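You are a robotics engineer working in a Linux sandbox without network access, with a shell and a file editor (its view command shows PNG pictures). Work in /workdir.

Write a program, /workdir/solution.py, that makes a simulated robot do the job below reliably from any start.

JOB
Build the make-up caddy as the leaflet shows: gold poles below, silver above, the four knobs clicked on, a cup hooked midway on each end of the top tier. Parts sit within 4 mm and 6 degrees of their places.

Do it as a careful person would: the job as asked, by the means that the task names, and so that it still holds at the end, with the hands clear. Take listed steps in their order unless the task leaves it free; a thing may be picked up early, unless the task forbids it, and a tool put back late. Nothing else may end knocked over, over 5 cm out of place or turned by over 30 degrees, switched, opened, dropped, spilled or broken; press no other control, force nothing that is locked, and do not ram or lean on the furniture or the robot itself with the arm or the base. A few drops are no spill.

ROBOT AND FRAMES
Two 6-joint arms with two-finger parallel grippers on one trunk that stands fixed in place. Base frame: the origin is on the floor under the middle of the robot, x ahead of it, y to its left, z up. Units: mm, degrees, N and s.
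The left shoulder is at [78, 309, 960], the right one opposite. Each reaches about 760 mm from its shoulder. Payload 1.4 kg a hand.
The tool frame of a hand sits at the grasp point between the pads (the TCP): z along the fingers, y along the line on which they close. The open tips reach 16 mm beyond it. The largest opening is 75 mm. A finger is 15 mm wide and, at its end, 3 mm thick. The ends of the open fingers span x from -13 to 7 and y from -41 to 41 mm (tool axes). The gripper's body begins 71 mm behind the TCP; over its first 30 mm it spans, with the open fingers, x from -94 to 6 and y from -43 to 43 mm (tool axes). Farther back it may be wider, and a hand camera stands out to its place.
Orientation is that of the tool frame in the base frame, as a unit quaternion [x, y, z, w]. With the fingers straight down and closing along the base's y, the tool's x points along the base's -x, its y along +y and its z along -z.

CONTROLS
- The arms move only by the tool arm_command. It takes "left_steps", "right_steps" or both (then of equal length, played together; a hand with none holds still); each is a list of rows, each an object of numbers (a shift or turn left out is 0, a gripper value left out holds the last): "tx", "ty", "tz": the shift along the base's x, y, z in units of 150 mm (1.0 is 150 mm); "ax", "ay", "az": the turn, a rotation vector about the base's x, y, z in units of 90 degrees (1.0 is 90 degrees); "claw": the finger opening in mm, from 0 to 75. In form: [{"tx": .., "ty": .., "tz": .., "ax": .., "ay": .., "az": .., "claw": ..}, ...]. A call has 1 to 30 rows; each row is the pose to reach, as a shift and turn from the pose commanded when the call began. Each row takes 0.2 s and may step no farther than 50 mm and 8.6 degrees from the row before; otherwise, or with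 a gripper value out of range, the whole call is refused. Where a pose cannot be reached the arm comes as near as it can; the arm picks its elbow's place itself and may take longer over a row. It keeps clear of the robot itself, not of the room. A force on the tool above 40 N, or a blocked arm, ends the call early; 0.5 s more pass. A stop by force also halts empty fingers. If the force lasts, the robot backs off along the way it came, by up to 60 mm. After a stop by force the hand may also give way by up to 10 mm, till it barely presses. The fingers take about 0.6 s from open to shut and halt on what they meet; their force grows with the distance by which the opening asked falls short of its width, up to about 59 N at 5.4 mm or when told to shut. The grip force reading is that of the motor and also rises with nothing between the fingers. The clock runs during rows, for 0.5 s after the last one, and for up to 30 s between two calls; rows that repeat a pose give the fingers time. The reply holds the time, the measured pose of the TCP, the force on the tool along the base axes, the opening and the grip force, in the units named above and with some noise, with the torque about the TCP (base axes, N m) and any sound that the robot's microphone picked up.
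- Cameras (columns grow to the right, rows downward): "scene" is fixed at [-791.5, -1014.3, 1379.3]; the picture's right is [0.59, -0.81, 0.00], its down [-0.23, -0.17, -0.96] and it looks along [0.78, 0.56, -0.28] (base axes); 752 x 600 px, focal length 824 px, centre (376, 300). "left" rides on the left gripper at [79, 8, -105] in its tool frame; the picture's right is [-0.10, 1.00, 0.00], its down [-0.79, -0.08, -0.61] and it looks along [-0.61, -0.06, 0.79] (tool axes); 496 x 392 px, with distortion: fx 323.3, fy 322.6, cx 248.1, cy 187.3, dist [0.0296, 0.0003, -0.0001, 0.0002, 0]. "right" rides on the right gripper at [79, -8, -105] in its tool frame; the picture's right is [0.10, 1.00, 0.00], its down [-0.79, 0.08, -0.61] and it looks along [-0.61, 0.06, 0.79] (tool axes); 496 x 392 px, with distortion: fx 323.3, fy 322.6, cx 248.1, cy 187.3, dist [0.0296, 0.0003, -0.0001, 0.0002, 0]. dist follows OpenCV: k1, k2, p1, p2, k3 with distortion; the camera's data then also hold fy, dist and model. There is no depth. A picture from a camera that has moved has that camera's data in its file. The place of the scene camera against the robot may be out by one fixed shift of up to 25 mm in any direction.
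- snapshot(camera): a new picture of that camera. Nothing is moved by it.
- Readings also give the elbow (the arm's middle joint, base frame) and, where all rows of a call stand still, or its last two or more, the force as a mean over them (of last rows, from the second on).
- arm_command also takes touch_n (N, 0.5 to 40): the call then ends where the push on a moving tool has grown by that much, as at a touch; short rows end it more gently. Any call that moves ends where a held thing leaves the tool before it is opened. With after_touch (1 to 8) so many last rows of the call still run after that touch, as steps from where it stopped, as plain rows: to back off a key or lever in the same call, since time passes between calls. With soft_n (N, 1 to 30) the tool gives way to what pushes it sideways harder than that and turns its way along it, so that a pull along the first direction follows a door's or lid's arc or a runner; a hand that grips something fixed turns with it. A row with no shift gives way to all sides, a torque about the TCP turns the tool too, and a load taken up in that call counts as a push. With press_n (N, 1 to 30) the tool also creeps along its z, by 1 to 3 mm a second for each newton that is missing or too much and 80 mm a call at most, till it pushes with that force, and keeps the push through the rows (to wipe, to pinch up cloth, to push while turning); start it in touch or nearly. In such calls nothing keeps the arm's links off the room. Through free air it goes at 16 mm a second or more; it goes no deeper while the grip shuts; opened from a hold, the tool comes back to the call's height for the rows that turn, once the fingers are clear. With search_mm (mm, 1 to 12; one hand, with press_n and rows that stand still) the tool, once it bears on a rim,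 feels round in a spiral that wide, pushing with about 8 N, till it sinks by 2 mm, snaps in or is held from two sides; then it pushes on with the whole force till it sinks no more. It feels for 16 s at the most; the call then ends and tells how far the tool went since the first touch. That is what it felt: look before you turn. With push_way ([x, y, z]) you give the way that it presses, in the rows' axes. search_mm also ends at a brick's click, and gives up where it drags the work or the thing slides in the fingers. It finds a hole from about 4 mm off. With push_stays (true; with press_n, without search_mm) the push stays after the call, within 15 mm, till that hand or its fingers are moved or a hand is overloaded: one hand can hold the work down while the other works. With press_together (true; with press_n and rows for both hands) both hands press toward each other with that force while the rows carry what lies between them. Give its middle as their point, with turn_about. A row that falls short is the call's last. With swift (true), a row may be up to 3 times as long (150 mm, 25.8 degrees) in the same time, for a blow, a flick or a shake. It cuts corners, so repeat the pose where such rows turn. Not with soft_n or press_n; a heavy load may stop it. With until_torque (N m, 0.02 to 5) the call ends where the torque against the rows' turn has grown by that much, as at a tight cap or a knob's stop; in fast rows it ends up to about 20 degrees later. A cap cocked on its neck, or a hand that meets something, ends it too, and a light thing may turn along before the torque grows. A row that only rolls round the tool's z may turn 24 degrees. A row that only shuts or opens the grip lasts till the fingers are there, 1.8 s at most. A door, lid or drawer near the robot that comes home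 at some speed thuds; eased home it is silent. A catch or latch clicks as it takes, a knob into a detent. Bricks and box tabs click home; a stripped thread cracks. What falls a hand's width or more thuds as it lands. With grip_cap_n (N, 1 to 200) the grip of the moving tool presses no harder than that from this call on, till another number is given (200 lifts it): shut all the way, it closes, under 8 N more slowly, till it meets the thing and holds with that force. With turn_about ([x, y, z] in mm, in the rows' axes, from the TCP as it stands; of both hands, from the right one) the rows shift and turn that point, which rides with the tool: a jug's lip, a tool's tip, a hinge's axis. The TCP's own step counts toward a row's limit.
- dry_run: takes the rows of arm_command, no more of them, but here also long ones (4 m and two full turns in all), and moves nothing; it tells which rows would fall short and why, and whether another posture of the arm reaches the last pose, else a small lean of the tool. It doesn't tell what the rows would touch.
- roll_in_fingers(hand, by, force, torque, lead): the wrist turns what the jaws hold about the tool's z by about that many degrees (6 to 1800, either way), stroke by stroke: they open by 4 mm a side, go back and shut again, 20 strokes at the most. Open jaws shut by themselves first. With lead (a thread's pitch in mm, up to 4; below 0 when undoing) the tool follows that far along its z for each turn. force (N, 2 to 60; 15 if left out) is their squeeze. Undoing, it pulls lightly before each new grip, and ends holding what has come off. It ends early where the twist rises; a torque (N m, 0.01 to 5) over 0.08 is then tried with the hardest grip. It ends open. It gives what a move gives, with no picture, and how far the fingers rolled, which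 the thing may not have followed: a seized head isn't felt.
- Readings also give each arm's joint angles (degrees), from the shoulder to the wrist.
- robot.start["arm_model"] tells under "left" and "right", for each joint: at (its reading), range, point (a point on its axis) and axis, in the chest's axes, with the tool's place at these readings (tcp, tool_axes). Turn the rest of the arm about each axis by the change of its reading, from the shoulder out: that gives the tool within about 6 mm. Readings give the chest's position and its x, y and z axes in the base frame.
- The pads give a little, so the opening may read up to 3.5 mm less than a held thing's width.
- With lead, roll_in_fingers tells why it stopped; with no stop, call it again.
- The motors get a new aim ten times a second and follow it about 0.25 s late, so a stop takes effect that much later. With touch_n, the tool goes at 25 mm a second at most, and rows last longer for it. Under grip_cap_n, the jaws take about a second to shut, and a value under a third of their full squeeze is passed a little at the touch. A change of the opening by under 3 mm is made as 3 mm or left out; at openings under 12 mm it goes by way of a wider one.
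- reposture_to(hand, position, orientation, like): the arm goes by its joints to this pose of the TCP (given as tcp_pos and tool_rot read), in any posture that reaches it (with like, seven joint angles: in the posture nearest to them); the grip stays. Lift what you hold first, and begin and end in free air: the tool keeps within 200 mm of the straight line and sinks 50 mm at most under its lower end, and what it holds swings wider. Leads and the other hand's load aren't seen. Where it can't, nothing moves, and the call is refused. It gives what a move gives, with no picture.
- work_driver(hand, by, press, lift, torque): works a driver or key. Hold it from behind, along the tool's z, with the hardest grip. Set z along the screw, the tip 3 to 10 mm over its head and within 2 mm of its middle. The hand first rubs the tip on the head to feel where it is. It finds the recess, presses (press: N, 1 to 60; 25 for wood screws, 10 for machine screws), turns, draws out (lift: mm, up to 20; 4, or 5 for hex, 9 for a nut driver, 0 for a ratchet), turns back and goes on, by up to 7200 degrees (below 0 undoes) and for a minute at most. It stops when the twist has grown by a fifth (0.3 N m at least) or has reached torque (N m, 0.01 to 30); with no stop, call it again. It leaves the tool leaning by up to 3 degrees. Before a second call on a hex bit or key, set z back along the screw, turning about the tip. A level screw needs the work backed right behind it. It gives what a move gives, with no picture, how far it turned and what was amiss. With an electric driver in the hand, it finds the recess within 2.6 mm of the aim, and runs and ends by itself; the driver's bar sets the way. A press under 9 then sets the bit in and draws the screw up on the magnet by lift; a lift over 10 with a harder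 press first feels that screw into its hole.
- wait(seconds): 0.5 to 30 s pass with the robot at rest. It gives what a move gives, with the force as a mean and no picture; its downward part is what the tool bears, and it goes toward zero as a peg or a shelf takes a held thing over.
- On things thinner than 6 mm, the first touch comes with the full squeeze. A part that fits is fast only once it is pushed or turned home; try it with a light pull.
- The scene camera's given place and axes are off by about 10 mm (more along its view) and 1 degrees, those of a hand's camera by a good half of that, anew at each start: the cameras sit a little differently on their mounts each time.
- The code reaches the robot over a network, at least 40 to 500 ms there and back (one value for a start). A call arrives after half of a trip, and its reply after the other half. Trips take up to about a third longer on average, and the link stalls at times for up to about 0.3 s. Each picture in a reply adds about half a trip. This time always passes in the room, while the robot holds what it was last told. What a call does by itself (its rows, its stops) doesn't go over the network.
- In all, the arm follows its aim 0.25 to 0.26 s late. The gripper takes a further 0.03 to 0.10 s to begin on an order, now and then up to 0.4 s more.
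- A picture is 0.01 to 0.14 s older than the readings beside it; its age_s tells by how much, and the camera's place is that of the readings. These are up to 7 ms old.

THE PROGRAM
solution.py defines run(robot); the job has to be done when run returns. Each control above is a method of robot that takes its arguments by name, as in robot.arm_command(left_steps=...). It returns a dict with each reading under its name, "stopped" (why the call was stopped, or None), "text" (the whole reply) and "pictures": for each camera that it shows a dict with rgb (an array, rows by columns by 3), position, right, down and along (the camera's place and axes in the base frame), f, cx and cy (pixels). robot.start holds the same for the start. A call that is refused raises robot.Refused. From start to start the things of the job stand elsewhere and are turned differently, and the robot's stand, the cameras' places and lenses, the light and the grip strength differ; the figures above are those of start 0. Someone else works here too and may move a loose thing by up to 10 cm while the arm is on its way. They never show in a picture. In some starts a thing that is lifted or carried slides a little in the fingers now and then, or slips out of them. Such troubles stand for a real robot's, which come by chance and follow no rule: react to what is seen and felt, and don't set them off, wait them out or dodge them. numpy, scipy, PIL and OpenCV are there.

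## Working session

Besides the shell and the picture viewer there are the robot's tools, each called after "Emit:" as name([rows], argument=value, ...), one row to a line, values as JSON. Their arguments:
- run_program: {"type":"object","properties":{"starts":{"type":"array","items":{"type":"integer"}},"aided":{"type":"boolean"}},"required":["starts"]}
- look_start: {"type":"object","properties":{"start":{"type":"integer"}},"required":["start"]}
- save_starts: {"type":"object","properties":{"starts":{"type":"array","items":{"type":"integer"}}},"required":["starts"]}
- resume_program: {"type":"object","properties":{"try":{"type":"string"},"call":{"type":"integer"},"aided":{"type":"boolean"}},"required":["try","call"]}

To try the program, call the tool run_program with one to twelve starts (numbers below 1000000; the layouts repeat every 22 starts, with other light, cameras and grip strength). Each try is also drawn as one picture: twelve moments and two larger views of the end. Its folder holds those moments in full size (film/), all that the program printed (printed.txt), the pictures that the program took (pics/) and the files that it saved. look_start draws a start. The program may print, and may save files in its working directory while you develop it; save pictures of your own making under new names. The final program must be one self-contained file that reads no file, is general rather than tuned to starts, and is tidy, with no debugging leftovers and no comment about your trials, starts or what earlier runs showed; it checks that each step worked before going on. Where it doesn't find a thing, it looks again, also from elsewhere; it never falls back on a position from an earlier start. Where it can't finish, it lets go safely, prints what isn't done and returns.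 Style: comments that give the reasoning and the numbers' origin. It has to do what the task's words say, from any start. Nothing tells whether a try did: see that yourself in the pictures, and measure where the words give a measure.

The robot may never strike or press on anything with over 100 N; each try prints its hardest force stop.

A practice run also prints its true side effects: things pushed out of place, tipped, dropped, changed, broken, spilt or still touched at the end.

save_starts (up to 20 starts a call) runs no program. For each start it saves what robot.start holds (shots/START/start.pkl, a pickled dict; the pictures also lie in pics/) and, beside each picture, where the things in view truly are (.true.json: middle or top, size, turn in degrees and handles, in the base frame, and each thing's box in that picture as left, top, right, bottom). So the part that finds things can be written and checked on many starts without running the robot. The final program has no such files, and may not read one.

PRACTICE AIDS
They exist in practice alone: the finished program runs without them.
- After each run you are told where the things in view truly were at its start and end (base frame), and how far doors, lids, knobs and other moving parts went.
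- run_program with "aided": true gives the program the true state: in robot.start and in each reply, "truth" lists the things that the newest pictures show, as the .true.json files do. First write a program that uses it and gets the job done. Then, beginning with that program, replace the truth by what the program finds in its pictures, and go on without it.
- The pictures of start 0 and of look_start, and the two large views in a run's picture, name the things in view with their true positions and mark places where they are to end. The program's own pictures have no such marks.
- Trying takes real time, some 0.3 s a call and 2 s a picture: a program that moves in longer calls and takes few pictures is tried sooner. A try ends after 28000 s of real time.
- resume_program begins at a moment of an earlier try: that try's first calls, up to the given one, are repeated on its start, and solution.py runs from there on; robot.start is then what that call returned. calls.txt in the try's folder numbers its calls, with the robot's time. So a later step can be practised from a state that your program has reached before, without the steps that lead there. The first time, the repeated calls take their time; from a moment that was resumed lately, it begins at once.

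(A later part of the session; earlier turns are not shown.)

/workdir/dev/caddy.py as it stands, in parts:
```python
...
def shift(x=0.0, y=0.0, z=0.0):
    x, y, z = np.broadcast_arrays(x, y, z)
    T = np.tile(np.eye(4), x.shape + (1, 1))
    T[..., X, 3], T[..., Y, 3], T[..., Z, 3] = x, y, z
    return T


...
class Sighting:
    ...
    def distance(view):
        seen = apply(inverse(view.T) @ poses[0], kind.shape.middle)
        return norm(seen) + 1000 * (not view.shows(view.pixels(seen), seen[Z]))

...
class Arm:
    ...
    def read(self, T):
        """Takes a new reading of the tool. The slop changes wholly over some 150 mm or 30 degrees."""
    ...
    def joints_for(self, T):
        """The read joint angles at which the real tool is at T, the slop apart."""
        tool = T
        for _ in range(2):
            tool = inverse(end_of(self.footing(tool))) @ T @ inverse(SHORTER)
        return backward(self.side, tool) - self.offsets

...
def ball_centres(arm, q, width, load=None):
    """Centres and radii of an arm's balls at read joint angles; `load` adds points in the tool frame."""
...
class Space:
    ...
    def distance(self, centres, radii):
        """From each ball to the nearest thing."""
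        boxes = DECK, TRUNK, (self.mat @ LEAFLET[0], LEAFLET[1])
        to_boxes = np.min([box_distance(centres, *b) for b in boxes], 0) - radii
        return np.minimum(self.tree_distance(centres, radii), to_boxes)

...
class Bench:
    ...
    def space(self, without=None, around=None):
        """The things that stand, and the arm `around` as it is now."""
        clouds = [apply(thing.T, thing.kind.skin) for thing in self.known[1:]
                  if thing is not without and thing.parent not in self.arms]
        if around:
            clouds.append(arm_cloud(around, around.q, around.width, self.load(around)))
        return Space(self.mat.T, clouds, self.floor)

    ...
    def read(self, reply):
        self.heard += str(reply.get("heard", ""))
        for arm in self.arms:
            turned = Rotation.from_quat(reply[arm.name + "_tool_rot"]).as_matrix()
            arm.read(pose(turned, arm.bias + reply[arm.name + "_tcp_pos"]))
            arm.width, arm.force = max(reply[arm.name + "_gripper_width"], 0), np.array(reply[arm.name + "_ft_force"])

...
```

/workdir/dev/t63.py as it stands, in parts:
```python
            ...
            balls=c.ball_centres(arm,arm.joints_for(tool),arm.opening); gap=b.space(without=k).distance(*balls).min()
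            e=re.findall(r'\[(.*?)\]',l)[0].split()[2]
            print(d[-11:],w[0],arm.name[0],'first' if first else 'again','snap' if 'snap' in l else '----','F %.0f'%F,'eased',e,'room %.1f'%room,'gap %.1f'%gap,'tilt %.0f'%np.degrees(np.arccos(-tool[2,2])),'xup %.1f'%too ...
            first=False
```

```bash
cd /workdir; cat dev/src/10_geometry.py dev/src/20_shapes.py; cat dev/src/60_arm.py
```

```text
"""Builds the three-tier make-up caddy with two soft arms and their hand cameras.

The arms' readings are centimetres off at the fingertips, and the fits are tighter than a
millimetre. So everything is done by sight: outlines of known parts are matched to the edges in
the hand cameras' pictures, and one Kalman filter holds the parts' poses together with the errors
of the arms. While one hand fits a part, the other watches from the side.

The hands first survey the table. Then they stand the base where both can reach it, and fill the
places of the leaflet in its order. A step that fails raises Trouble: the hands come up, look at what
is in doubt, and try again in another way. In the end they inspect the caddy and go clear of it.

Units are mm and degrees. A pose is a 4 x 4 matrix; most functions also take stacks of them.
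"""
import collections
import copy
import functools
import itertools
import math

import cv2
import numpy as np
from scipy.sparse.csgraph import dijkstra
from scipy.spatial import cKDTree
from scipy.spatial.transform import Rotation

X, Y, Z = 0, 1, 2


# ---------------------------------------------------------------------------------------- poses

def shift(x=0.0, y=0.0, z=0.0):
    x, y, z = np.broadcast_arrays(x, y, z)
    T = np.tile(np.eye(4), x.shape + (1, 1))
    T[..., X, 3], T[..., Y, 3], T[..., Z, 3] = x, y, z
    return T


def turn(axis, degrees):
    a, i, j = np.radians(degrees), (axis + 1) % 3, (axis + 2) % 3
    T = np.tile(np.eye(4), np.shape(a) + (1, 1))
    T[..., i, i] = T[..., j, j] = np.cos(a)
    T[..., j, i], T[..., i, j] = np.sin(a), -np.sin(a)
    return T


def pose(axes, place):
    """The pose with these (nearly) square axes as its columns."""
    u, _, v = np.linalg.svd(axes)
    T = shift(*place)
    T[:3, :3] = u @ v
    return T


def inverse(T):
    out = np.array(T)
    out[..., :3, :3] = np.swapaxes(T[..., :3, :3], -1, -2)
    out[..., :3, 3:] = -out[..., :3, :3] @ T[..., :3, 3:]
    return out


def apply(T, points):
    points = np.asarray(points, float)
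    place = T[..., None, :3, 3] if points.ndim > 1 else T[..., :3, 3]
    return points @ np.swapaxes(T[..., :3, :3], -1, -2) + place


def twist(v):
    """The pose for a shift v[:3] and a rotation vector v[3:]."""
    T = shift(*v[:3])
    T[:3, :3] = cv2.Rodrigues(np.radians(np.asarray(v[3:], float)))[0]
    return T


def untwist(T):
    return np.r_[T[:3, 3], Rotation.from_matrix(T[:3, :3]).as_rotvec(degrees=True)]


def step_between(A, B):
    """The shift and the turn about A's origin that lead from A to B, in the outer axes."""
    return np.r_[B[:3, 3] - A[:3, 3], untwist(B @ inverse(A))[3:]]


def stepped(A, step):
    T = twist(np.r_[0, 0, 0, step[3:]]) @ A
    T[:3, 3] = A[:3, 3] + step[:3]
    return T


def adjoint(T):
    """Carries a small twist from T's own frame to the outer one."""
    R, out = T[:3, :3], np.zeros((6, 6))
    out[:3, :3] = out[3:, 3:] = R
    out[:3, 3:] = np.radians(cross(T[:3, 3], R.T).T)
    return out


def cross(a, b):
    return a[..., [Y, Z, X]] * b[..., [Z, X, Y]] - a[..., [Z, X, Y]] * b[..., [Y, Z, X]]


def norm(v):
    return np.sqrt((v * v).sum(-1))


def unit(v):
    return v / (norm(v)[..., None] + 1e-9)


def grid(*ranges):
    """Every combination of the values, as one flat array for each range."""
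    return [a.ravel() for a in np.meshgrid(*ranges, indexing="ij")]


# ------------------------------------------------------------------------------ the arms' build

# Lengths and ranges from robot.start["arm_model"]. The joints are counted so that both arms obey
# the same formulas: yaw, shoulder, elbow, wrist pitch, wrist side, roll.
SIDES = {"left": 1, "right": -1}
UPPER_ARM, FOREARM, ELBOW_BEND, WRIST, HAND, TCP_OFFSET = 264.0, 252.24, 13.76, 74.0, 166.3, 44.0
JOINT_AXES = (Z, Y, Y, Y, X, Z)
JOINT_LOW = np.array([-148, -88, ELBOW_BEND + 12, -88, -88, -118])   # the elbow never quite straight
JOINT_HIGH = np.array([148, 118, 175, 88, 88, 118])
DOWN = turn(Y, 180)
FLANGE_TO_TOOL = shift(-TCP_OFFSET, 0, -HAND) @ DOWN


def shoulder(side):
    return np.array([60.0, 300.0 * side, 960.0])


def link_steps(side, q):
    """From each joint's frame to the next."""
    q = np.moveaxis(q, -1, 0)
    return [shift(*shoulder(side)) @ turn(Z, q[0]),
            shift(x=20) @ turn(Y, q[1]),
            shift(z=UPPER_ARM) @ turn(Y, q[2] - ELBOW_BEND),
            shift(z=FOREARM) @ turn(Y, q[3] + ELBOW_BEND - 180),
            shift(z=-WRIST) @ turn(X, q[4]),
            turn(Z, q[5])]


def link_frames(side, q):
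    """The six joints' frames, and the tool's as the last."""
    return list(itertools.accumulate(link_steps(side, q) + [FLANGE_TO_TOOL], np.matmul))


def forward(side, q):
    return link_frames(side, q)[-1]


def backward(side, T):
    """The joints for a tool pose, elbow up. Out of reach, the elbow comes out straight."""
    flange = T @ inverse(FLANGE_TO_TOOL)
    x, y, z = np.moveaxis(flange[..., :3, 3] - shoulder(side), -1, 0)
    yaw = np.degrees(np.arctan2(y, x))
    M = turn(Z, -yaw) @ flange
    pitch = np.arctan2(M[..., 0, 2], M[..., 2, 2])
    out, up = np.hypot(x, y) - 20 + WRIST * np.sin(pitch), z + WRIST * np.cos(pitch)
    cosine = (out ** 2 + up ** 2 - UPPER_ARM ** 2 - FOREARM ** 2) / (2 * UPPER_ARM * FOREARM)
    elbow = np.arccos(np.clip(cosine, -1, 1))
    lean = np.arctan2(out, up) - np.arctan2(FOREARM * np.sin(elbow), UPPER_ARM + FOREARM * np.cos(elbow))
    rest = np.degrees([lean, elbow, pitch - lean - elbow, np.arcsin(np.clip(-M[..., 1, 2], -1, 1)),
                       np.arctan2(M[..., 1, 0], M[..., 1, 1])])
    return np.stack([yaw, *rest], -1) + [0, 0, ELBOW_BEND, 180 - ELBOW_BEND, 0, 0]


def joint_margin(q):
    return np.minimum(q - JOINT_LOW, JOINT_HIGH - q).min(-1)


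def pointing(heading, tilt):
    """Fingers that close level, tilted from straight down toward the heading, camera behind."""
    return turn(Z, heading) @ turn(Y, -np.asarray(tilt)) @ DOWN


def camera_mount(side):
    """The hand camera in the tool frame, as the task gives it."""
    axes = [[-0.0974 * side, 0.9952, 0], [-0.787, -0.077 * side, -0.612], [-0.609, -0.0598 * side, 0.7907]]
    return pose(np.transpose(axes), [79.3, 7.9 * side, -104.6])
# --------------------------------------------------------------------------------------- shapes

OUTLINE, BORE, CREASE = 1, 2, 3     # how an edge shows: against the background, dark inside, anyhow


class Shape:
    """A mesh of lofts. A loft is a list of (ring of points, how that ring shows as an edge); it runs
    from the underside outward, up and inward, so that all faces look out."""

    def __init__(self, *lofts):
        points, faces, edges = [], [], []
        for loft in lofts:
            n, first_point, first_face = len(loft[0][0]), len(points), len(faces)
            for ring, _ in loft:
                points.extend(ring)
            for k, i in itertools.product(range(len(loft) - 1), range(n)):
                j, p, f = (i + 1) % n, first_point + k * n, first_face + k * n
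                faces.append([p + i, p + j, p + n + j, p + n + i])
                edges.append([p + j, p + n + j, f + i, f + j, 0])
                if k:
                    edges.append([p + i, p + j, f + i, f - n + i, loft[k][1]])
        self.points, self.faces, self.edges = np.array(points), np.array(faces), np.array(edges)
        corners = self.points[self.faces]
        self.normals = cross(corners[:, 2] - corners[:, 0], corners[:, 3] - corners[:, 1])
        self.face_middles = corners.mean(1)
        self.middle = (self.points.min(0) + self.points.max(0)) / 2
        self.radius = norm(self.points - self.middle).max()

    def facing(self, eye):
        return ((eye - self.face_middles) * self.normals).sum(1) > 0

    def skin(self, spacing):
        """Points all over the surface, about this far apart."""
        cloud = []
        for a, b, c, d in self.points[self.faces]:
            u, v = (np.linspace(0, 1, int(2 * length / spacing) + 2)
                    for length in (max(norm(b - a), norm(c - d)), max(norm(d - a), norm(c - b))))
            u, v = (w[:, None] for w in grid(u, v))
            cloud.append((a * (1 - u) + b * u) * (1 - v) + (d * (1 - u) + c * u) * v)
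        cloud = np.concatenate(cloud)
        return cloud[np.unique(np.round(cloud / spacing), axis=0, return_index=True)[1]]


def round_loft(profile, at=(0, 0), n=20):
    """From (radius, height[, edge]) rows. The polygon is widened to the circle's mean radius."""
    a, widen = np.arange(n) * 2 * np.pi / n, 2 / (1 + math.cos(math.pi / n))
    ring = np.c_[np.cos(a), np.sin(a), np.zeros(n)] * widen
    return [(ring * max(r, 0.001) + [*at, z], sum(edge)) for r, z, *edge in profile]


def square_loft(half_x, half_y, radius, profile, at=(0, 0)):
    """A rectangle with round corners, from (inset, height[, edge]) rows; it is capped at both ends."""
    a = np.pi / 2 * np.add(*grid(range(4), np.linspace(0, 1, 4)))
    signs = np.repeat([(1, 1), (-1, 1), (-1, -1), (1, -1)], 4, axis=0)
    rings = []
    for inset, z, *edge in profile:
        r = max(radius - inset, 0.01)
        xy = signs * [half_x - inset - r, half_y - inset - r] + r * np.c_[np.cos(a), np.sin(a)]
        rings.append((np.c_[xy + at, np.full(16, z)], sum(edge)))
    return capped(rings)


def capped(rings):
    first, last = ((r.mean(0) + 0.001 * (r - r.mean(0)), 0) for r in (rings[0][0], rings[-1][0]))
    return [first, *rings, last]


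def box(x, y, z):
    """The eight corners for three (from, to) pairs."""
    return np.array(list(itertools.product(x, y, z)), float)


# ---------------------------------------------------------------------------------------- parts

# All sizes were measured by fitting these shapes to close pictures of the kit.
TRAY_X, TRAY_Y, WALL = 100.0, 60.0, 2.0                 # half sizes of the base and the tiers
CORNERS = [(88.0, 48.0), (-88.0, 48.0), (-88.0, -48.0), (88.0, -48.0)]   # the poles' axes
BASE_RIM, SOCKET_TOP, SOCKET_FLOOR, TIER_RIM, BOSS_TOP = 42.0, 40.5, 21.0, 25.5, 12.5
POLE_RADIUS, PIN_RADIUS = 7.0, 3.8
GOLD_SHOULDER, GOLD_TIP, SILVER_SHOULDER, SILVER_TIP = 89.0, 118.0, 65.3, 87.0
BALL_RADIUS, BALL_HEIGHT, STEM_RADIUS = 10.5, 25.5, 7.7
CUP_X, CUP_Y, CUP_RIM, HOOK_X, HOOK_TOP, LIP_END = 17.0, 22.2, 42.0, 25.1, 44.5, 28.0
MAT_X, MAT_Y, MAT_THICKNESS, MAT_TOP = 160.0, 380.0, 9.0, 754.0
ROW_X, ROW_YS = -115.0, (189.0, 241.0, 293.0, 345.0)    # on the mat: gold poles in holders, silver ones opposite
PEG_YS = (75.0, 25.0, -25.0, -75.0, *(-y for y in ROW_YS))      # four bare pegs, and those under the silver poles


def tray_shape(bottom, rim, boss):
    walls = square_loft(TRAY_X, TRAY_Y, 8, [(3, bottom), (0.9, bottom + 0.9), (0, bottom + 3), (0, rim),
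                                            (WALL, rim), (WALL, bottom + 2)])
    return Shape(walls, *(round_loft([(0, bottom + 2), *boss, (0, boss[-1][1])], at, 16) for at in CORNERS))


def pole_shape(shoulder_height, tip):
    return Shape(round_loft([(0, 0), (POLE_RADIUS, 0), (POLE_RADIUS, shoulder_height, CREASE),
                             (PIN_RADIUS, shoulder_height), (PIN_RADIUS, tip - 2.3), (1.4, tip), (0, tip)]))


def knob_shape():
    arc = np.linspace(-math.acos(STEM_RADIUS / BALL_RADIUS), np.pi / 2, 12)
    ball = [(BALL_RADIUS * math.cos(a), BALL_HEIGHT + BALL_RADIUS * math.sin(a)) for a in arc]
    return Shape(round_loft([(0, 12), (4.2, 12), (4.2, 0, BORE), (STEM_RADIUS, 0), *ball]))


def cup_shape():
    """The hook is on the +x side: a plate on the rim, and a lip that hangs from it."""
    return Shape(square_loft(CUP_X, CUP_Y, 5, [(1, 0), (0, 1), (0, CUP_RIM), (2.8, CUP_RIM), (2.8, 2)]),
                 square_loft(5.3, 18.4, 0.5, [(0, CUP_RIM), (0, HOOK_TOP)], (HOOK_X - 5.3, 0)),
                 square_loft(1.0, 18.4, 0.5, [(0, LIP_END), (0, CUP_RIM)], (HOOK_X - 1, 0)))


# A finger's cross sections in the tool frame: z, then x of its front and back, then y of its
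# inner and outer face counted from the pad.
FINGER = np.array([(-62, 5, -75, 4, 24), (-45, 5, -63.7, 3.3, 22.7), (-9.4, 5.4, -30.5, 0.8, 7.6),
                   (16, 6.5, -7.2, -0.2, 2.4)])


def finger_shape(side):
    rings = [np.array([[front, side * outer, z], [back, side * outer, z], [back, side * inner, z],
                       [front, side * inner, z]])[::side] for z, front, back, inner, outer in FINGER]
    return Shape(capped([(ring, 0) for ring in rings]))


class Kind:
    """What all parts of one sort share. `colour` weighs red, green and blue so that the part stands out."""

    def __init__(self, name, shape, colour=None):
        self.name, self.shape, self.colour = name, shape, colour
        self.skin = shape.skin(2.5 if shape.radius < 200 else 100)


PINK, GOLDEN, GREEN, DARK = (1.5, -2.0, 0.5), (0.9, 0.4, -1.3), (-1.6, 1.6, 0.0), (-0.4, -0.4, -0.4)
BASE = Kind("base", tray_shape(15.5, BASE_RIM, [(10, 17.5), (10, 41), (8, 41), (6.9, 39.2, BORE), (6.9, 21)]), PINK)
TIER = Kind("tier", tray_shape(0, TIER_RIM, [(8, 2), (8, BOSS_TOP), (3.9, BOSS_TOP, BORE), (3.9, 2.5)]))
GOLD = Kind("gold pole", pole_shape(GOLD_SHOULDER, GOLD_TIP), GOLDEN)
SILVER = Kind("silver pole", pole_shape(SILVER_SHOULDER, SILVER_TIP))
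KNOB = Kind("knob", knob_shape(), PINK)
CUP = Kind("cup", cup_shape(), PINK)
MAT = Kind("mat", Shape(square_loft(MAT_X, MAT_Y, 0.1, [(0, -0.1), (0, 0)])), GREEN)
HOLDER = Kind("holder", Shape(round_loft([(0, 0), (12.7, 0), (12.7, 18), (0, 18)])), GOLDEN)
PEG = Kind("peg", Shape(round_loft([(0, 0), (3.8, 0), (3.8, 8), (0, 8)])), GOLDEN)
FINGERS = {side: Kind("finger", finger_shape(side), DARK) for side in (1, -1)}
BALL = unit(np.random.default_rng(0).normal(size=(100, 3)))         # points all over a unit sphere
BASE.skin = np.concatenate([BASE.skin] + [8 * BALL + [x, y, 8] for x, y in CORNERS])    # its grey feet


def arm_blocks(side, width):
    """Convex blocks that cover an arm, as (index into link_frames, corners)."""
    blocks = [(6, box((-94, 8), (-55, 55), (-101, -59))), (6, box((-80, -8), (-36, 36), (-190, -101))),
              (6, box((70, 100), (9 * side - 16, 9 * side + 16), (-134, -103))),
              (6, box((-8, 75), (-15, 15), (-130, -108))),
              (3, box((-35, 75), (-35, 35), (-110, 30))), (2, box((-35, 75), (-35, 35), (-30, FOREARM))),
              (1, box((-35, 35), (-40, 40), (0, UPPER_ARM + 35))), (0, box((-50, 55), (-50, 50), (-110, 40)))]
    for s, k in itertools.product((1, -1), range(3)):
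        blocks.append((6, FINGERS[s].shape.points[4 * k + 4:4 * k + 12] + [0, s * width / 2, 0]))
    return blocks


@functools.cache
def arm_balls(side, width):
    """Balls that fill an arm, as rows of (index into link_frames, x, y, z, radius)."""
    balls = [(6, x, y, -82, 21) for x in (-73, -43, -14) for y in (-28, 0, 28)]
    balls += [(6, 85, 9 * side + y, -119, 12) for y in (-7, 7)] + [(6, x, 6 * side, -119, 11) for x in (10, 28, 46, 64)]
    balls += [(6, -44, 0, -125, 36), (6, -44, 0, -165, 36), (3, 0, 0, 0, 45), (3, 0, 0, -70, 42), (3, 45, 0, -70, 42)]
    balls += [(2, -45 * (1 - k / 4), 0, FOREARM * k / 5, 45) for k in range(5)]
    balls += [(1, 0, 0, UPPER_ARM * k / 4, 50) for k in (2, 3, 4)]
    for z in (14.5, 11, 6, 0, -8, -18, -30, -44, -56):
        front, back, inner, outer = (np.interp(z, FINGER[:, 0], FINGER[:, k]) for k in range(1, 5))
        r = max(1.5, (outer - inner) / 2)
        for x, s in zip(*grid(np.linspace(front - r, back + r, 4 if z > -20 else 5), (1, -1))):
            balls.append((6, x, s * (width / 2 + inner + r), z, r))
    return np.array(balls)
# ----------------------------------------------------------------------------------------- arms

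# The arms' typical errors, from cameras posed against parts whose places were known: the stand leans
# back, the arm's weight tips it forward again (degrees a mm of reach), and the fingers are shorter
# than read. The slop is what such fixed errors leave unexplained from posture to posture.
STAND, SAG, SHORTER = shift(z=-2.8) @ turn(Y, -0.95), 0.001, shift(z=-4.8)
SLOP = spread(1.2, 0.22)
# Measured by pressing on a fixed thing: N m a radian for each joint, and the mm a newton by which
# the arm bends beyond what its motors read.
JOINT_STIFFNESS, FLEX = np.array([400, 400, 600, 13, 10.5, 10]), 0.35


class Arm:
    """One arm's readings, and the guesses that lead from them to where its tool really is."""

    def __init__(self, belief, name):
        self.name, self.side = name, SIDES[name]
        self.stand = Guess(belief, STAND, spread((12, 2, 1.5), (0.15, 0.25, 0)))
        sizes = (0.4, 0.4, 0.5, 3.0, 1.5, 2.0)          # the task: mostly 2 to 6 degrees in all
        self.errors = [Guess(belief, np.eye(4), spread(0, np.eye(3)[axis] * size))
                       for axis, size in zip(JOINT_AXES, sizes)]
        self.slop = Guess(belief, np.eye(4), SLOP)
        self.mount = Guess(belief, camera_mount(self.side), spread(0, 0))       # until it is calibrated
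        self.reading, self.q, self.width, self.force = None, None, 75.0, np.zeros(3)
        self.bias = np.zeros(3)                         # its camera's places count from a zero up to 1 mm off
        self.opening, self.way_up = 75.0, None          # while down at a part: how wide to open, where to rise to
        self.sent = None                                # while it presses: where the command has got to
        self.balance, self.lens = None, None            # its camera's colour gains, and a view of the open hand

    def read(self, T):
        """Takes a new reading of the tool. The slop changes wholly over some 150 mm or 30 degrees."""
        if self.reading is not None:
            step = step_between(self.reading, T)
            share = math.exp(-norm(step[:3]) / 300 - norm(step[3:]) / 60)
            self.slop.fade(share)
            self.slop.loosen((1 - share ** 2) * SLOP)
            self.slop.T = twist(share * untwist(self.slop.T))
        self.reading, self.q = T, backward(self.side, T)

    def footing(self, tool):
        """The chain of poses that carries the arm while it reaches out to this pose of the tool."""
        x, y, _ = np.moveaxis(tool[..., :3, 3] - shoulder(self.side), -1, 0)
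        sag = turn(X, -SAG * y) @ turn(Y, SAG * x)
        return [shift(*shoulder(self.side)), self.stand, sag @ shift(*-shoulder(self.side))]

    def links(self):
        joints = [link for pair in zip(link_steps(self.side, self.q), self.errors) for link in pair]
        return self.footing(forward(self.side, self.q + self.offsets)) + joints + [FLANGE_TO_TOOL @ SHORTER]

    def chain(self):
        return self.links() + [self.slop]

    @property
    def T(self):
        return end_of(self.chain())

    @property
    def offsets(self):
        """True joint angles minus read ones."""
        return np.array([untwist(error.T)[3 + axis] for error, axis in zip(self.errors, JOINT_AXES)])

    def frames(self, q):
        """Where the joints and the tool really are at these read angles, the slop apart."""
        *joints, tool = link_frames(self.side, q + self.offsets)
        footing = end_of(self.footing(tool))
        return [footing @ T for T in (*joints, tool @ SHORTER)]

    def joints_for(self, T):
        """The read joint angles at which the real tool is at T, the slop apart."""
        tool = T
        for _ in range(2):
            tool = inverse(end_of(self.footing(tool))) @ T @ inverse(SHORTER)
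        return backward(self.side, tool) - self.offsets

    def reading_for(self, T):
        return forward(self.side, self.joints_for(T @ inverse(self.slop.T)))

    def lead_for(self, newtons):
        """By what step the command must lead the tool for it to press straight down that much harder."""
        frames = link_frames(self.side, self.q)
        torques = [T[:3, axis] @ cross(frames[-1][:3, 3] - T[:3, 3], np.array([0, 0, -newtons / 1000]))
                   for T, axis in zip(frames, JOINT_AXES)]
        ahead = forward(self.side, self.q + np.degrees(torques / JOINT_STIFFNESS))
        return step_between(self.reading, shift(z=-FLEX * newtons) @ ahead)

    def blocks(self):
        frames = self.frames(self.q)[:-1] + [self.T]
        return [apply(frames[link], corners) for link, corners in arm_blocks(self.side, self.width)]


def fit_fingers(arm, pictures, offset):
    """Poses an arm's camera by its fingers, in pictures keyed by the opening, starting so far from
    the given place. Gives the agreement, the pose and its covariance."""
    belief, seen = Belief(), []
    mount = Guess(belief, inverse(SHORTER) @ camera_mount(arm.side), spread(6, 0.45))
    for width, picture in pictures.items():
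        fingers = [Thing(belief, FINGERS[s], None, shift(y=s * width / 2), spread(0.1, 0.05)) for s in (1, -1)]
        means, body = belief.saved()[0], arm_blocks(arm.side, width)[0][1]
        if not seen:
            mount.T = shift(*offset) @ mount.T
        seen += fit(belief, [View(picture, arm.balance, [mount], [body])], fingers, fingers, means=means)
    return agreement(seen, *(s.thing for s in seen))[0], mount.T, belief.P[mount.slot, mount.slot]
```

```bash
cd /workdir; cat dev/t61.py; time python3 dev/t63.py > tmp/t63.txt 2>&1; sort -k10 -n tmp/t63.txt | head -70
```

```text
from t60 import *
def base(b,views):
    b.mat.guess.reset(c.rough_mat(views[:4]),c.spread((25,25,1),(0.05,0.05,3)))
    prior=b.belief.P.copy(); c.fit(b.belief,views,b.known,[b.mat],60); b.belief.P=prior
    return b.fit(views,12)
def rep(b,seen,views):
    per=[c.agreement([s for s in seen if s.view.chain[-1] is a.mount],*b.known)[0] for a in b.arms]
    return fmt(c.untwist(b.mat.T)[[0,1,5]])+' %.2f %d '%c.agreement(seen,b.mat)+fmt(per)+fmt([a.offsets for a in b.arms])
if __name__=='__main__':
    for run in sys.argv[1:] or RUNS:
        dat=data(run)
        if not dat: continue
        b,views=make(dat); t=time.process_time(); seen=base(b,views)
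        print(run,rep(b,seen,views),'%.1f s'%(time.process_time()-t),fmt(c.rough_mat(views[:4])[:2,3]),flush=True)
        if len(sys.argv)==2: cv2.imwrite('/workdir/tmp/m.png',mont([draw(v,seen,1) for v in views],4))
/016_start5 730 r first snap F 17 eased 0.2 room 6.0 gap 9.2 tilt 59 xup -0.9 ball [-0.1 0.5 11.9]
/016_start5 770 l first ---- F 5 eased 12.9 room 3.0 gap 8.0 tilt 61 xup -0.9 ball [-1.9 -0.8 10.7]
/016_start5 793 l again snap F 17 eased -1.0 room 2.5 gap 8.0 tilt 62 xup -0.9 ball [-1.8 -0.8 10.4]
/016_start5 841 r first snap F 16 eased -0.3 room 5.5 gap 9.5 tilt 54 xup -0.8 ball [-0.1 -0.1 12.4]
/016_start5 884 l first snap F 18 eased -0.3 room 2.0 gap 3.3 tilt 60 xup 0.9 ball [-1.3 0.2 11.3]
016_start23 732 r first ---- F 8 eased 12.0 room 3.5 gap 7.2 tilt 61 xup -0.9 ball [-2.4 0.3 11.5]
016_start23 754 r again snap F 14 eased 2.0 room 3.0 gap 7.7 tilt 60 xup -0.9 ball [-1.2 0.4 10.2]
016_start23 792 l first ---- F 3 eased 5.6 room 3.5 gap 6.8 tilt 71 xup -0.9 ball [-1.7 -0.4 13.2]
016_start23 807 l again ---- F 5 eased 6.7 room 3.0 gap 6.5 tilt 71 xup -0.9 ball [-2.1 -0.5 13.6]
016_start23 835 l again snap F 18 eased 0.1 room 3.5 gap 6.5 tilt 71 xup -0.9 ball [-2.2 -0.6 14.2]
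016_start23 880 r first snap F 14 eased 0.0 room 2.5 gap 3.0 tilt 60 xup 0.9 ball [0.3 0.2 13.4]
016_start23 961 r first snap F 19 eased 0.8 room 4.5 gap 7.0 tilt 69 xup -0.9 ball [-2.5 0.2 16.3]
016_start25 713 l first snap F 17 eased -0.4 room 4.5 gap 7.5 tilt 61 xup -0.9 ball [-0.9 -0.7 10.8]
016_start25 758 l first snap F 13 eased -0.6 room 3.5 gap 4.0 tilt 44 xup 0.7 ball [-1.0 -0.2 9.8]
016_start25 804 l first snap F 14 eased 0.4 room 6.5 gap 6.3 tilt 69 xup -0.9 ball [-1.2 0.9 15.5]
016_start25 880 l first snap F 15 eased 0.4 room 5.0 gap 8.5 tilt 61 xup -0.9 ball [-0.9 0.4 12.3]
016_start26 1013 r first snap F 15 eased 0.2 room 3.5 gap 8.2 tilt 58 xup -0.8 ball [-0.4 -0.1 10.2]
016_start26 793 r first snap F 17 eased -0.5 room 4.5 gap 8.4 tilt 59 xup -0.9 ball [-1.1 0.2 12.0]
016_start26 885 l first snap F 15 eased -0.5 room 5.5 gap 5.6 tilt 29 xup 0.5 ball [2.0 -0.1 12.3]
016_start26 930 l first snap F 16 eased 0.8 room 1.5 gap 3.5 tilt 73 xup -1.0 ball [-5.8 -0.8 14.4]
016_start29 1006 r again ---- F 7 eased 13.1 room 2.0 gap 2.6 tilt 45 xup 0.7 ball [0.6 0.4 10.0]
016_start29 1038 r again ---- F 30 eased 1.5 room 2.0 gap 2.4 tilt 45 xup 0.7 ball [0.7 0.3 9.9]
016_start29 1069 r again ---- F 32 eased 2.0 room 1.0 gap 1.7 tilt 45 xup 0.7 ball [1.0 0.5 9.6]
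016_start29 1093 r again ---- F 30 eased 1.9 room 1.0 gap 1.9 tilt 45 xup 0.7 ball [0.9 0.3 9.5]
016_start29 1117 r again ---- F 34 eased 1.4 room 1.5 gap 1.8 tilt 46 xup 0.7 ball [0.7 0.3 9.9]
016_start29 1178 r first snap F 14 eased 0.3 room 3.0 gap 8.0 tilt 64 xup -0.9 ball [-1.7 -0.3 11.4]
016_start29 1241 r first snap F 14 eased 0.2 room 3.5 gap 5.3 tilt 37 xup 0.6 ball [0.2 -0.1 11.2]
016_start29 848 r first snap F 16 eased -0.7 room 2.5 gap 8.0 tilt 62 xup -0.9 ball [-2.1 0.3 10.4]
016_start29 893 l first snap F 17 eased -0.8 room 4.0 gap 8.9 tilt 60 xup -0.9 ball [-0.9 -0.6 11.5]
016_start29 941 r first ---- F 36 eased 2.4 room 1.0 gap 1.3 tilt 45 xup 0.7 ball [1.2 0.2 9.2]
016_start29 961 r again ---- F 5 eased 13.7 room 1.5 gap 1.9 tilt 45 xup 0.7 ball [0.9 0.4 9.6]
016_start29 989 r again ---- F 31 eased 2.7 room 0.5 gap 1.0 tilt 45 xup 0.7 ball [1.3 0.2 8.9]
016_start32 643 r first snap F 15 eased 0.6 room 3.0 gap 7.7 tilt 61 xup -0.9 ball [-1.4 0.2 10.4]
016_start32 689 l first snap F 16 eased -0.4 room 5.5 gap 8.0 tilt 61 xup -0.9 ball [-1.8 0.3 13.4]
016_start32 731 r first snap F 19 eased -0.0 room 2.0 gap 3.2 tilt 59 xup 0.9 ball [-1.5 0.1 10.2]
016_start32 835 r first snap F 16 eased 0.7 room 8.0 gap 10.0 tilt 58 xup -0.8 ball [1.2 0.2 11.2]
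016_start34 679 r first snap F 17 eased -0.5 room 4.5 gap 8.8 tilt 54 xup -0.8 ball [-0.1 0.1 11.3]
016_start34 740 r first snap F 14 eased 0.3 room 6.0 gap 8.3 tilt 66 xup -0.9 ball [-1.7 0.6 14.3]
016_start34 815 l first snap F 18 eased 0.7 room 3.0 gap 7.4 tilt 59 xup -0.9 ball [-2.3 0.5 10.8]
016_start34 890 l first snap F 15 eased 0.2 room 4.0 gap 7.1 tilt 59 xup -0.9 ball [-1.3 -0.2 11.1]
018_start22 724 r first snap F 14 eased 0.4 room 3.0 gap 7.6 tilt 60 xup -0.9 ball [-1.1 0.2 9.9]
018_start22 825 l first snap F 17 eased 1.4 room 4.0 gap 9.3 tilt 67 xup -0.9 ball [-0.9 -0.7 13.0]
018_start22 878 r first snap F 16 eased 0.2 room 4.5 gap 3.7 tilt 49 xup 0.8 ball [0.0 0.0 11.8]
018_start22 959 l first snap F 20 eased 1.9 room 4.5 gap 8.1 tilt 58 xup -0.8 ball [-0.9 -0.4 10.9]
018_start31 1013 r again ---- F 4 eased 13.1 room -5.0 gap -0.8 tilt 32 xup 0.5 ball [4.8 0.2 -0.6]
018_start31 1078 r first snap F 15 eased 0.1 room 3.5 gap 7.9 tilt 58 xup -0.9 ball [-1.4 0.1 11.2]
018_start31 1137 l first snap F 17 eased -0.2 room 3.0 gap 7.6 tilt 59 xup -0.9 ball [-1.8 -0.6 10.4]
018_start31 1186 r first snap F 17 eased -0.3 room 2.5 gap 6.4 tilt 67 xup -0.9 ball [-2.8 0.4 11.9]
018_start31 1265 l first snap F 15 eased 0.2 room 4.5 gap 6.9 tilt 52 xup -0.8 ball [-0.7 -0.4 10.4]
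018_start31 873 r first ---- F 10 eased 13.6 room -5.0 gap -0.8 tilt 25 xup 0.4 ball [4.6 0.3 0.3]
018_start31 891 r again ---- F 9 eased 13.5 room -5.0 gap -0.0 tilt 28 xup 0.5 ball [4.9 0.4 -0.4]
018_start31 919 r again ---- F 9 eased 12.7 room -5.0 gap 0.6 tilt 30 xup 0.5 ball [4.8 0.2 -0.1]
018_start31 939 r again ---- F 8 eased 12.9 room -5.0 gap -0.2 tilt 32 xup 0.5 ball [5.0 0.6 -0.4]
018_start31 967 r again ---- F 7 eased 12.4 room -5.0 gap -0.5 tilt 32 xup 0.5 ball [4.9 0.5 -0.5]
018_start31 981 r again ---- F 5 eased 15.5 room -5.0 gap -0.9 tilt 32 xup 0.5 ball [4.9 0.4 -0.6]
018_start31 998 r again ---- F 9 eased 12.9 room -5.0 gap -0.9 tilt 32 xup 0.5 ball [4.9 0.3 -0.6]
018_start33 1036 l first snap F 18 eased 0.9 room 4.5 gap 8.6 tilt 66 xup -0.9 ball [-1.0 -0.6 11.9]
018_start33 1114 r first snap F 17 eased 0.3 room 1.5 gap 4.1 tilt 43 xup 0.7 ball [1.5 0.4 10.1]
018_start33 1189 r first snap F 14 eased 0.1 room 5.5 gap 9.1 tilt 67 xup -0.9 ball [0.1 -0.5 12.1]
018_start33 750 r first snap F 14 eased 1.1 room 4.0 gap 8.3 tilt 40 xup -0.6 ball [-1.0 0.1 11.0]
018_start33 916 l first ---- F 7 eased 11.0 room 4.5 gap 4.4 tilt 42 xup 0.7 ball [-0.9 0.0 10.3]
018_start33 930 l again ---- F 6 eased 9.7 room 3.5 gap 4.2 tilt 42 xup 0.7 ball [-0.8 0.1 10.0]
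018_start33 946 l again ---- F 7 eased 10.9 room 3.5 gap 4.0 tilt 43 xup 0.7 ball [-0.8 0.0 10.0]
018_start33 970 l again ---- F 8 eased 8.6 room 4.5 gap 4.8 tilt 42 xup 0.7 ball [-1.2 -0.0 10.6]
018_start37 1004 l again ---- F 30 eased 2.6 room 0.0 gap 0.8 tilt 38 xup 0.6 ball [2.8 -0.0 7.9]
018_start37 1032 l again ---- F 32 eased 2.6 room 0.0 gap 1.1 tilt 39 xup 0.6 ball [2.8 0.0 8.0]
018_start37 1059 l again ---- F 29 eased 3.8 room 0.0 gap 1.1 tilt 38 xup 0.6 ball [2.9 -0.2 7.8]
018_start37 1118 l first snap F 15 eased 0.0 room 4.5 gap 8.3 tilt 49 xup -0.8 ball [-1.6 -0.2 11.9]
018_start37 1179 r first snap F 16 eased 0.8 room 4.0 gap 8.2 tilt 61 xup -0.9 ball [-1.4 -0.4 12.0]
018_start37 1229 r first ---- F 30 eased 1.5 room 2.0 gap 2.8 tilt 37 xup 0.6 ball [1.2 0.1 9.3]
real	0m7.523s
user	0m7.058s
sys	0m0.237s
```

```bash
cd /workdir; python3 - <<'E'
s=open('dev/t63.py').read()
s=s.replace("            e=re.findall","            g2=[b.space(without=k).distance(*c.ball_centres(arm,arm.joints_for(c.shift(z=-dz)@tool),w)).min() for dz,w in((2.5,19),(2.5,arm.opening),(0,19))]\n            e=re.findall")
s=s.replace("'gap %.1f'%gap,","'gap %.1f'%gap,'G %.1f %.1f %.1f'%tuple(g2),")
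open('dev/t63.py','w').write(s)
E
python3 dev/t63.py > tmp/t63.txt 2>&1; sort -k15 -g tmp/t63.txt | awk '{print $1,$2,$4,$5,$7,"room",$11,"gap",$13,"closed-2.5",$15,"open-2.5",$16,"closed0",$17,"tilt",$19,"xup",$21}' | head -75
```

```text
018_start31 1013 again ---- 4 room -5.0 gap -0.8 closed-2.5 -2.2 open-2.5 -0.8 closed0 -1.3 tilt 32 xup 0.5
018_start31 998 again ---- 9 room -5.0 gap -0.9 closed-2.5 -1.9 open-2.5 -1.0 closed0 -1.4 tilt 32 xup 0.5
018_start31 981 again ---- 5 room -5.0 gap -0.9 closed-2.5 -1.8 open-2.5 -1.0 closed0 -1.3 tilt 32 xup 0.5
018_start31 891 again ---- 9 room -5.0 gap -0.0 closed-2.5 -1.6 open-2.5 -0.0 closed0 -1.5 tilt 28 xup 0.5
018_start31 939 again ---- 8 room -5.0 gap -0.2 closed-2.5 -1.6 open-2.5 -0.3 closed0 -1.2 tilt 32 xup 0.5
018_start31 919 again ---- 9 room -5.0 gap 0.6 closed-2.5 -1.4 open-2.5 -0.3 closed0 -1.4 tilt 30 xup 0.5
018_start31 967 again ---- 7 room -5.0 gap -0.5 closed-2.5 -1.4 open-2.5 -0.6 closed0 -1.2 tilt 32 xup 0.5
018_start31 873 first ---- 10 room -5.0 gap -0.8 closed-2.5 -1.2 open-2.5 -0.8 closed0 -1.2 tilt 25 xup 0.4
016_start29 941 first ---- 36 room 1.0 gap 1.3 closed-2.5 -1.1 open-2.5 -1.1 closed0 1.3 tilt 45 xup 0.7
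016_start26 930 first snap 16 room 1.5 gap 3.5 closed-2.5 -1.0 open-2.5 1.5 closed0 0.6 tilt 73 xup -1.0
016_start29 989 again ---- 31 room 0.5 gap 1.0 closed-2.5 -0.8 open-2.5 -1.4 closed0 0.8 tilt 45 xup 0.7
018_start37 905 again ---- 34 room -0.5 gap 0.4 closed-2.5 -0.8 open-2.5 0.4 closed0 0.8 tilt 36 xup 0.6
018_start37 946 again ---- 5 room -0.5 gap 0.4 closed-2.5 -0.8 open-2.5 0.4 closed0 0.7 tilt 36 xup 0.6
018_start37 1004 again ---- 30 room 0.0 gap 0.8 closed-2.5 -0.7 open-2.5 0.6 closed0 0.5 tilt 38 xup 0.6
018_start37 1032 again ---- 32 room 0.0 gap 1.1 closed-2.5 -0.7 open-2.5 0.1 closed0 0.7 tilt 39 xup 0.6
018_start37 924 again ---- 6 room 0.0 gap 0.7 closed-2.5 -0.7 open-2.5 0.5 closed0 0.9 tilt 37 xup 0.6
016_start29 961 again ---- 5 room 1.5 gap 1.9 closed-2.5 -0.6 open-2.5 -0.6 closed0 1.8 tilt 45 xup 0.7
018_start37 978 again ---- 31 room 0.0 gap 0.8 closed-2.5 -0.6 open-2.5 0.5 closed0 0.9 tilt 38 xup 0.6
018_start37 1059 again ---- 29 room 0.0 gap 1.1 closed-2.5 -0.5 open-2.5 0.0 closed0 0.5 tilt 38 xup 0.6
018_start37 1427 again ---- 32 room 0.5 gap 3.8 closed-2.5 -0.5 open-2.5 2.1 closed0 1.1 tilt 41 xup 0.7
018_start37 881 first ---- 27 room 0.0 gap 0.7 closed-2.5 -0.5 open-2.5 -0.1 closed0 0.9 tilt 36 xup 0.6
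018_start37 1288 again ---- 31 room 1.0 gap 2.9 closed-2.5 -0.3 open-2.5 1.4 closed0 1.4 tilt 42 xup 0.7
018_start37 1317 again ---- 32 room -0.5 gap 2.6 closed-2.5 -0.3 open-2.5 1.0 closed0 0.5 tilt 41 xup 0.7
018_start33 1114 first snap 17 room 1.5 gap 4.1 closed-2.5 -0.2 open-2.5 1.9 closed0 2.0 tilt 43 xup 0.7
018_start37 1347 again ---- 33 room 0.5 gap 3.2 closed-2.5 -0.2 open-2.5 1.5 closed0 0.9 tilt 41 xup 0.6
018_start37 1377 again ---- 36 room 0.5 gap 3.3 closed-2.5 -0.2 open-2.5 1.6 closed0 1.3 tilt 41 xup 0.7
018_start37 1403 again ---- 35 room 0.0 gap 3.3 closed-2.5 -0.2 open-2.5 1.6 closed0 0.7 tilt 42 xup 0.7
016_start29 1069 again ---- 32 room 1.0 gap 1.7 closed-2.5 -0.1 open-2.5 -0.7 closed0 1.7 tilt 45 xup 0.7
016_start29 1093 again ---- 30 room 1.0 gap 1.9 closed-2.5 -0.1 open-2.5 -0.3 closed0 1.8 tilt 45 xup 0.7
016_start29 1038 again ---- 30 room 2.0 gap 2.4 closed-2.5 -0.0 open-2.5 -0.1 closed0 2.1 tilt 45 xup 0.7
016_start29 1006 again ---- 7 room 2.0 gap 2.6 closed-2.5 0.1 open-2.5 0.1 closed0 2.3 tilt 45 xup 0.7
016_start29 1117 again ---- 34 room 1.5 gap 1.8 closed-2.5 0.1 open-2.5 -0.5 closed0 2.2 tilt 46 xup 0.7
018_start37 1229 first ---- 30 room 2.0 gap 2.8 closed-2.5 0.1 open-2.5 0.8 closed0 2.2 tilt 37 xup 0.6
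018_start37 1260 again ---- 35 room 1.0 gap 2.6 closed-2.5 0.1 open-2.5 1.1 closed0 1.9 tilt 41 xup 0.7
018_start31 1186 first snap 17 room 2.5 gap 6.4 closed-2.5 0.4 open-2.5 5.0 closed0 2.8 tilt 67 xup -0.9
018_start41 856 first snap 17 room 2.0 gap 2.7 closed-2.5 0.4 open-2.5 0.3 closed0 2.8 tilt 52 xup 0.8
016_start32 731 first snap 19 room 2.0 gap 3.2 closed-2.5 0.5 open-2.5 0.9 closed0 2.5 tilt 59 xup 0.9
016_start23 880 first snap 14 room 2.5 gap 3.0 closed-2.5 0.6 open-2.5 0.8 closed0 3.0 tilt 60 xup 0.9
018_start41 691 first snap 11 room 2.5 gap 3.6 closed-2.5 0.6 open-2.5 1.2 closed0 2.9 tilt 42 xup 0.7
/016_start5 884 first snap 18 room 2.0 gap 3.3 closed-2.5 0.9 open-2.5 0.9 closed0 3.2 tilt 60 xup 0.9
016_start23 732 first ---- 8 room 3.5 gap 7.2 closed-2.5 0.9 open-2.5 5.9 closed0 3.2 tilt 61 xup -0.9
018_start31 1137 first snap 17 room 3.0 gap 7.6 closed-2.5 0.9 open-2.5 6.3 closed0 3.2 tilt 59 xup -0.9
018_start39 831 again snap 17 room 3.0 gap 6.0 closed-2.5 0.9 open-2.5 3.7 closed0 3.4 tilt 43 xup 0.7
/016_start5 770 first ---- 5 room 3.0 gap 8.0 closed-2.5 1.1 open-2.5 6.7 closed0 3.3 tilt 61 xup -0.9
/016_start5 793 again snap 17 room 2.5 gap 8.0 closed-2.5 1.1 open-2.5 6.7 closed0 3.3 tilt 62 xup -0.9
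016_start32 643 first snap 15 room 3.0 gap 7.7 closed-2.5 1.1 open-2.5 6.3 closed0 3.6 tilt 61 xup -0.9
016_start34 815 first snap 18 room 3.0 gap 7.4 closed-2.5 1.1 open-2.5 5.3 closed0 3.4 tilt 59 xup -0.9
018_start41 736 first snap 13 room 3.0 gap 7.5 closed-2.5 1.1 open-2.5 6.1 closed0 3.5 tilt 63 xup -0.9
018_start60 806 first snap 16 room 3.5 gap 2.5 closed-2.5 1.1 open-2.5 0.0 closed0 3.2 tilt 48 xup 0.7
016_start29 848 first snap 16 room 2.5 gap 8.0 closed-2.5 1.2 open-2.5 6.7 closed0 3.4 tilt 62 xup -0.9
018_start22 724 first snap 14 room 3.0 gap 7.6 closed-2.5 1.2 open-2.5 6.2 closed0 3.5 tilt 60 xup -0.9
018_start33 930 again ---- 6 room 3.5 gap 4.2 closed-2.5 1.2 open-2.5 1.9 closed0 3.5 tilt 42 xup 0.7
018_start33 946 again ---- 7 room 3.5 gap 4.0 closed-2.5 1.2 open-2.5 1.7 closed0 3.5 tilt 43 xup 0.7
016_start23 754 again snap 14 room 3.0 gap 7.7 closed-2.5 1.3 open-2.5 6.3 closed0 3.6 tilt 60 xup -0.9
016_start25 758 first snap 13 room 3.5 gap 4.0 closed-2.5 1.3 open-2.5 1.8 closed0 3.7 tilt 44 xup 0.7
016_start29 1241 first snap 14 room 3.5 gap 5.3 closed-2.5 1.4 open-2.5 2.9 closed0 3.8 tilt 37 xup 0.6
018_start31 1265 first snap 15 room 4.5 gap 6.9 closed-2.5 1.4 open-2.5 5.3 closed0 3.8 tilt 52 xup -0.8
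016_start29 1178 first snap 14 room 3.0 gap 8.0 closed-2.5 1.5 open-2.5 5.7 closed0 3.8 tilt 64 xup -0.9
018_start31 1078 first snap 15 room 3.5 gap 7.9 closed-2.5 1.5 open-2.5 6.4 closed0 3.9 tilt 58 xup -0.9
016_start25 713 first snap 17 room 4.5 gap 7.5 closed-2.5 1.6 open-2.5 5.8 closed0 4.0 tilt 61 xup -0.9
016_start34 890 first snap 15 room 4.0 gap 7.1 closed-2.5 1.6 open-2.5 5.6 closed0 4.0 tilt 59 xup -0.9
018_start33 916 first ---- 7 room 4.5 gap 4.4 closed-2.5 1.6 open-2.5 2.2 closed0 3.9 tilt 42 xup 0.7
018_start37 815 first snap 16 room 3.0 gap 8.4 closed-2.5 1.6 open-2.5 6.9 closed0 4.0 tilt 58 xup -0.8
018_start39 876 first snap 15 room 4.0 gap 5.3 closed-2.5 1.7 open-2.5 3.4 closed0 4.2 tilt 73 xup -1.0
018_start60 705 first snap 17 room 4.0 gap 8.1 closed-2.5 1.7 open-2.5 6.5 closed0 4.1 tilt 40 xup -0.6
016_start23 835 again snap 18 room 3.5 gap 6.5 closed-2.5 1.8 open-2.5 4.5 closed0 4.2 tilt 71 xup -0.9
018_start22 959 first snap 20 room 4.5 gap 8.1 closed-2.5 1.8 open-2.5 6.5 closed0 4.2 tilt 58 xup -0.8
016_start23 807 again ---- 5 room 3.0 gap 6.5 closed-2.5 1.9 open-2.5 4.6 closed0 4.2 tilt 71 xup -0.9
016_start32 689 first snap 16 room 5.5 gap 8.0 closed-2.5 1.9 open-2.5 6.3 closed0 4.4 tilt 61 xup -0.9
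018_start33 970 again ---- 8 room 4.5 gap 4.8 closed-2.5 1.9 open-2.5 2.4 closed0 4.2 tilt 42 xup 0.7
018_start37 1118 first snap 15 room 4.5 gap 8.3 closed-2.5 1.9 open-2.5 6.8 closed0 4.4 tilt 49 xup -0.8
016_start26 1013 first snap 15 room 3.5 gap 8.2 closed-2.5 2.0 open-2.5 6.6 closed0 4.3 tilt 58 xup -0.8
016_start26 793 first snap 17 room 4.5 gap 8.4 closed-2.5 2.0 open-2.5 6.8 closed0 4.5 tilt 59 xup -0.9
018_start22 878 first snap 16 room 4.5 gap 3.7 closed-2.5 2.0 open-2.5 1.2 closed0 4.2 tilt 49 xup 0.8
018_start33 1036 first snap 18 room 4.5 gap 8.6 closed-2.5 2.1 open-2.5 7.0 closed0 4.6 tilt 66 xup -0.9
```

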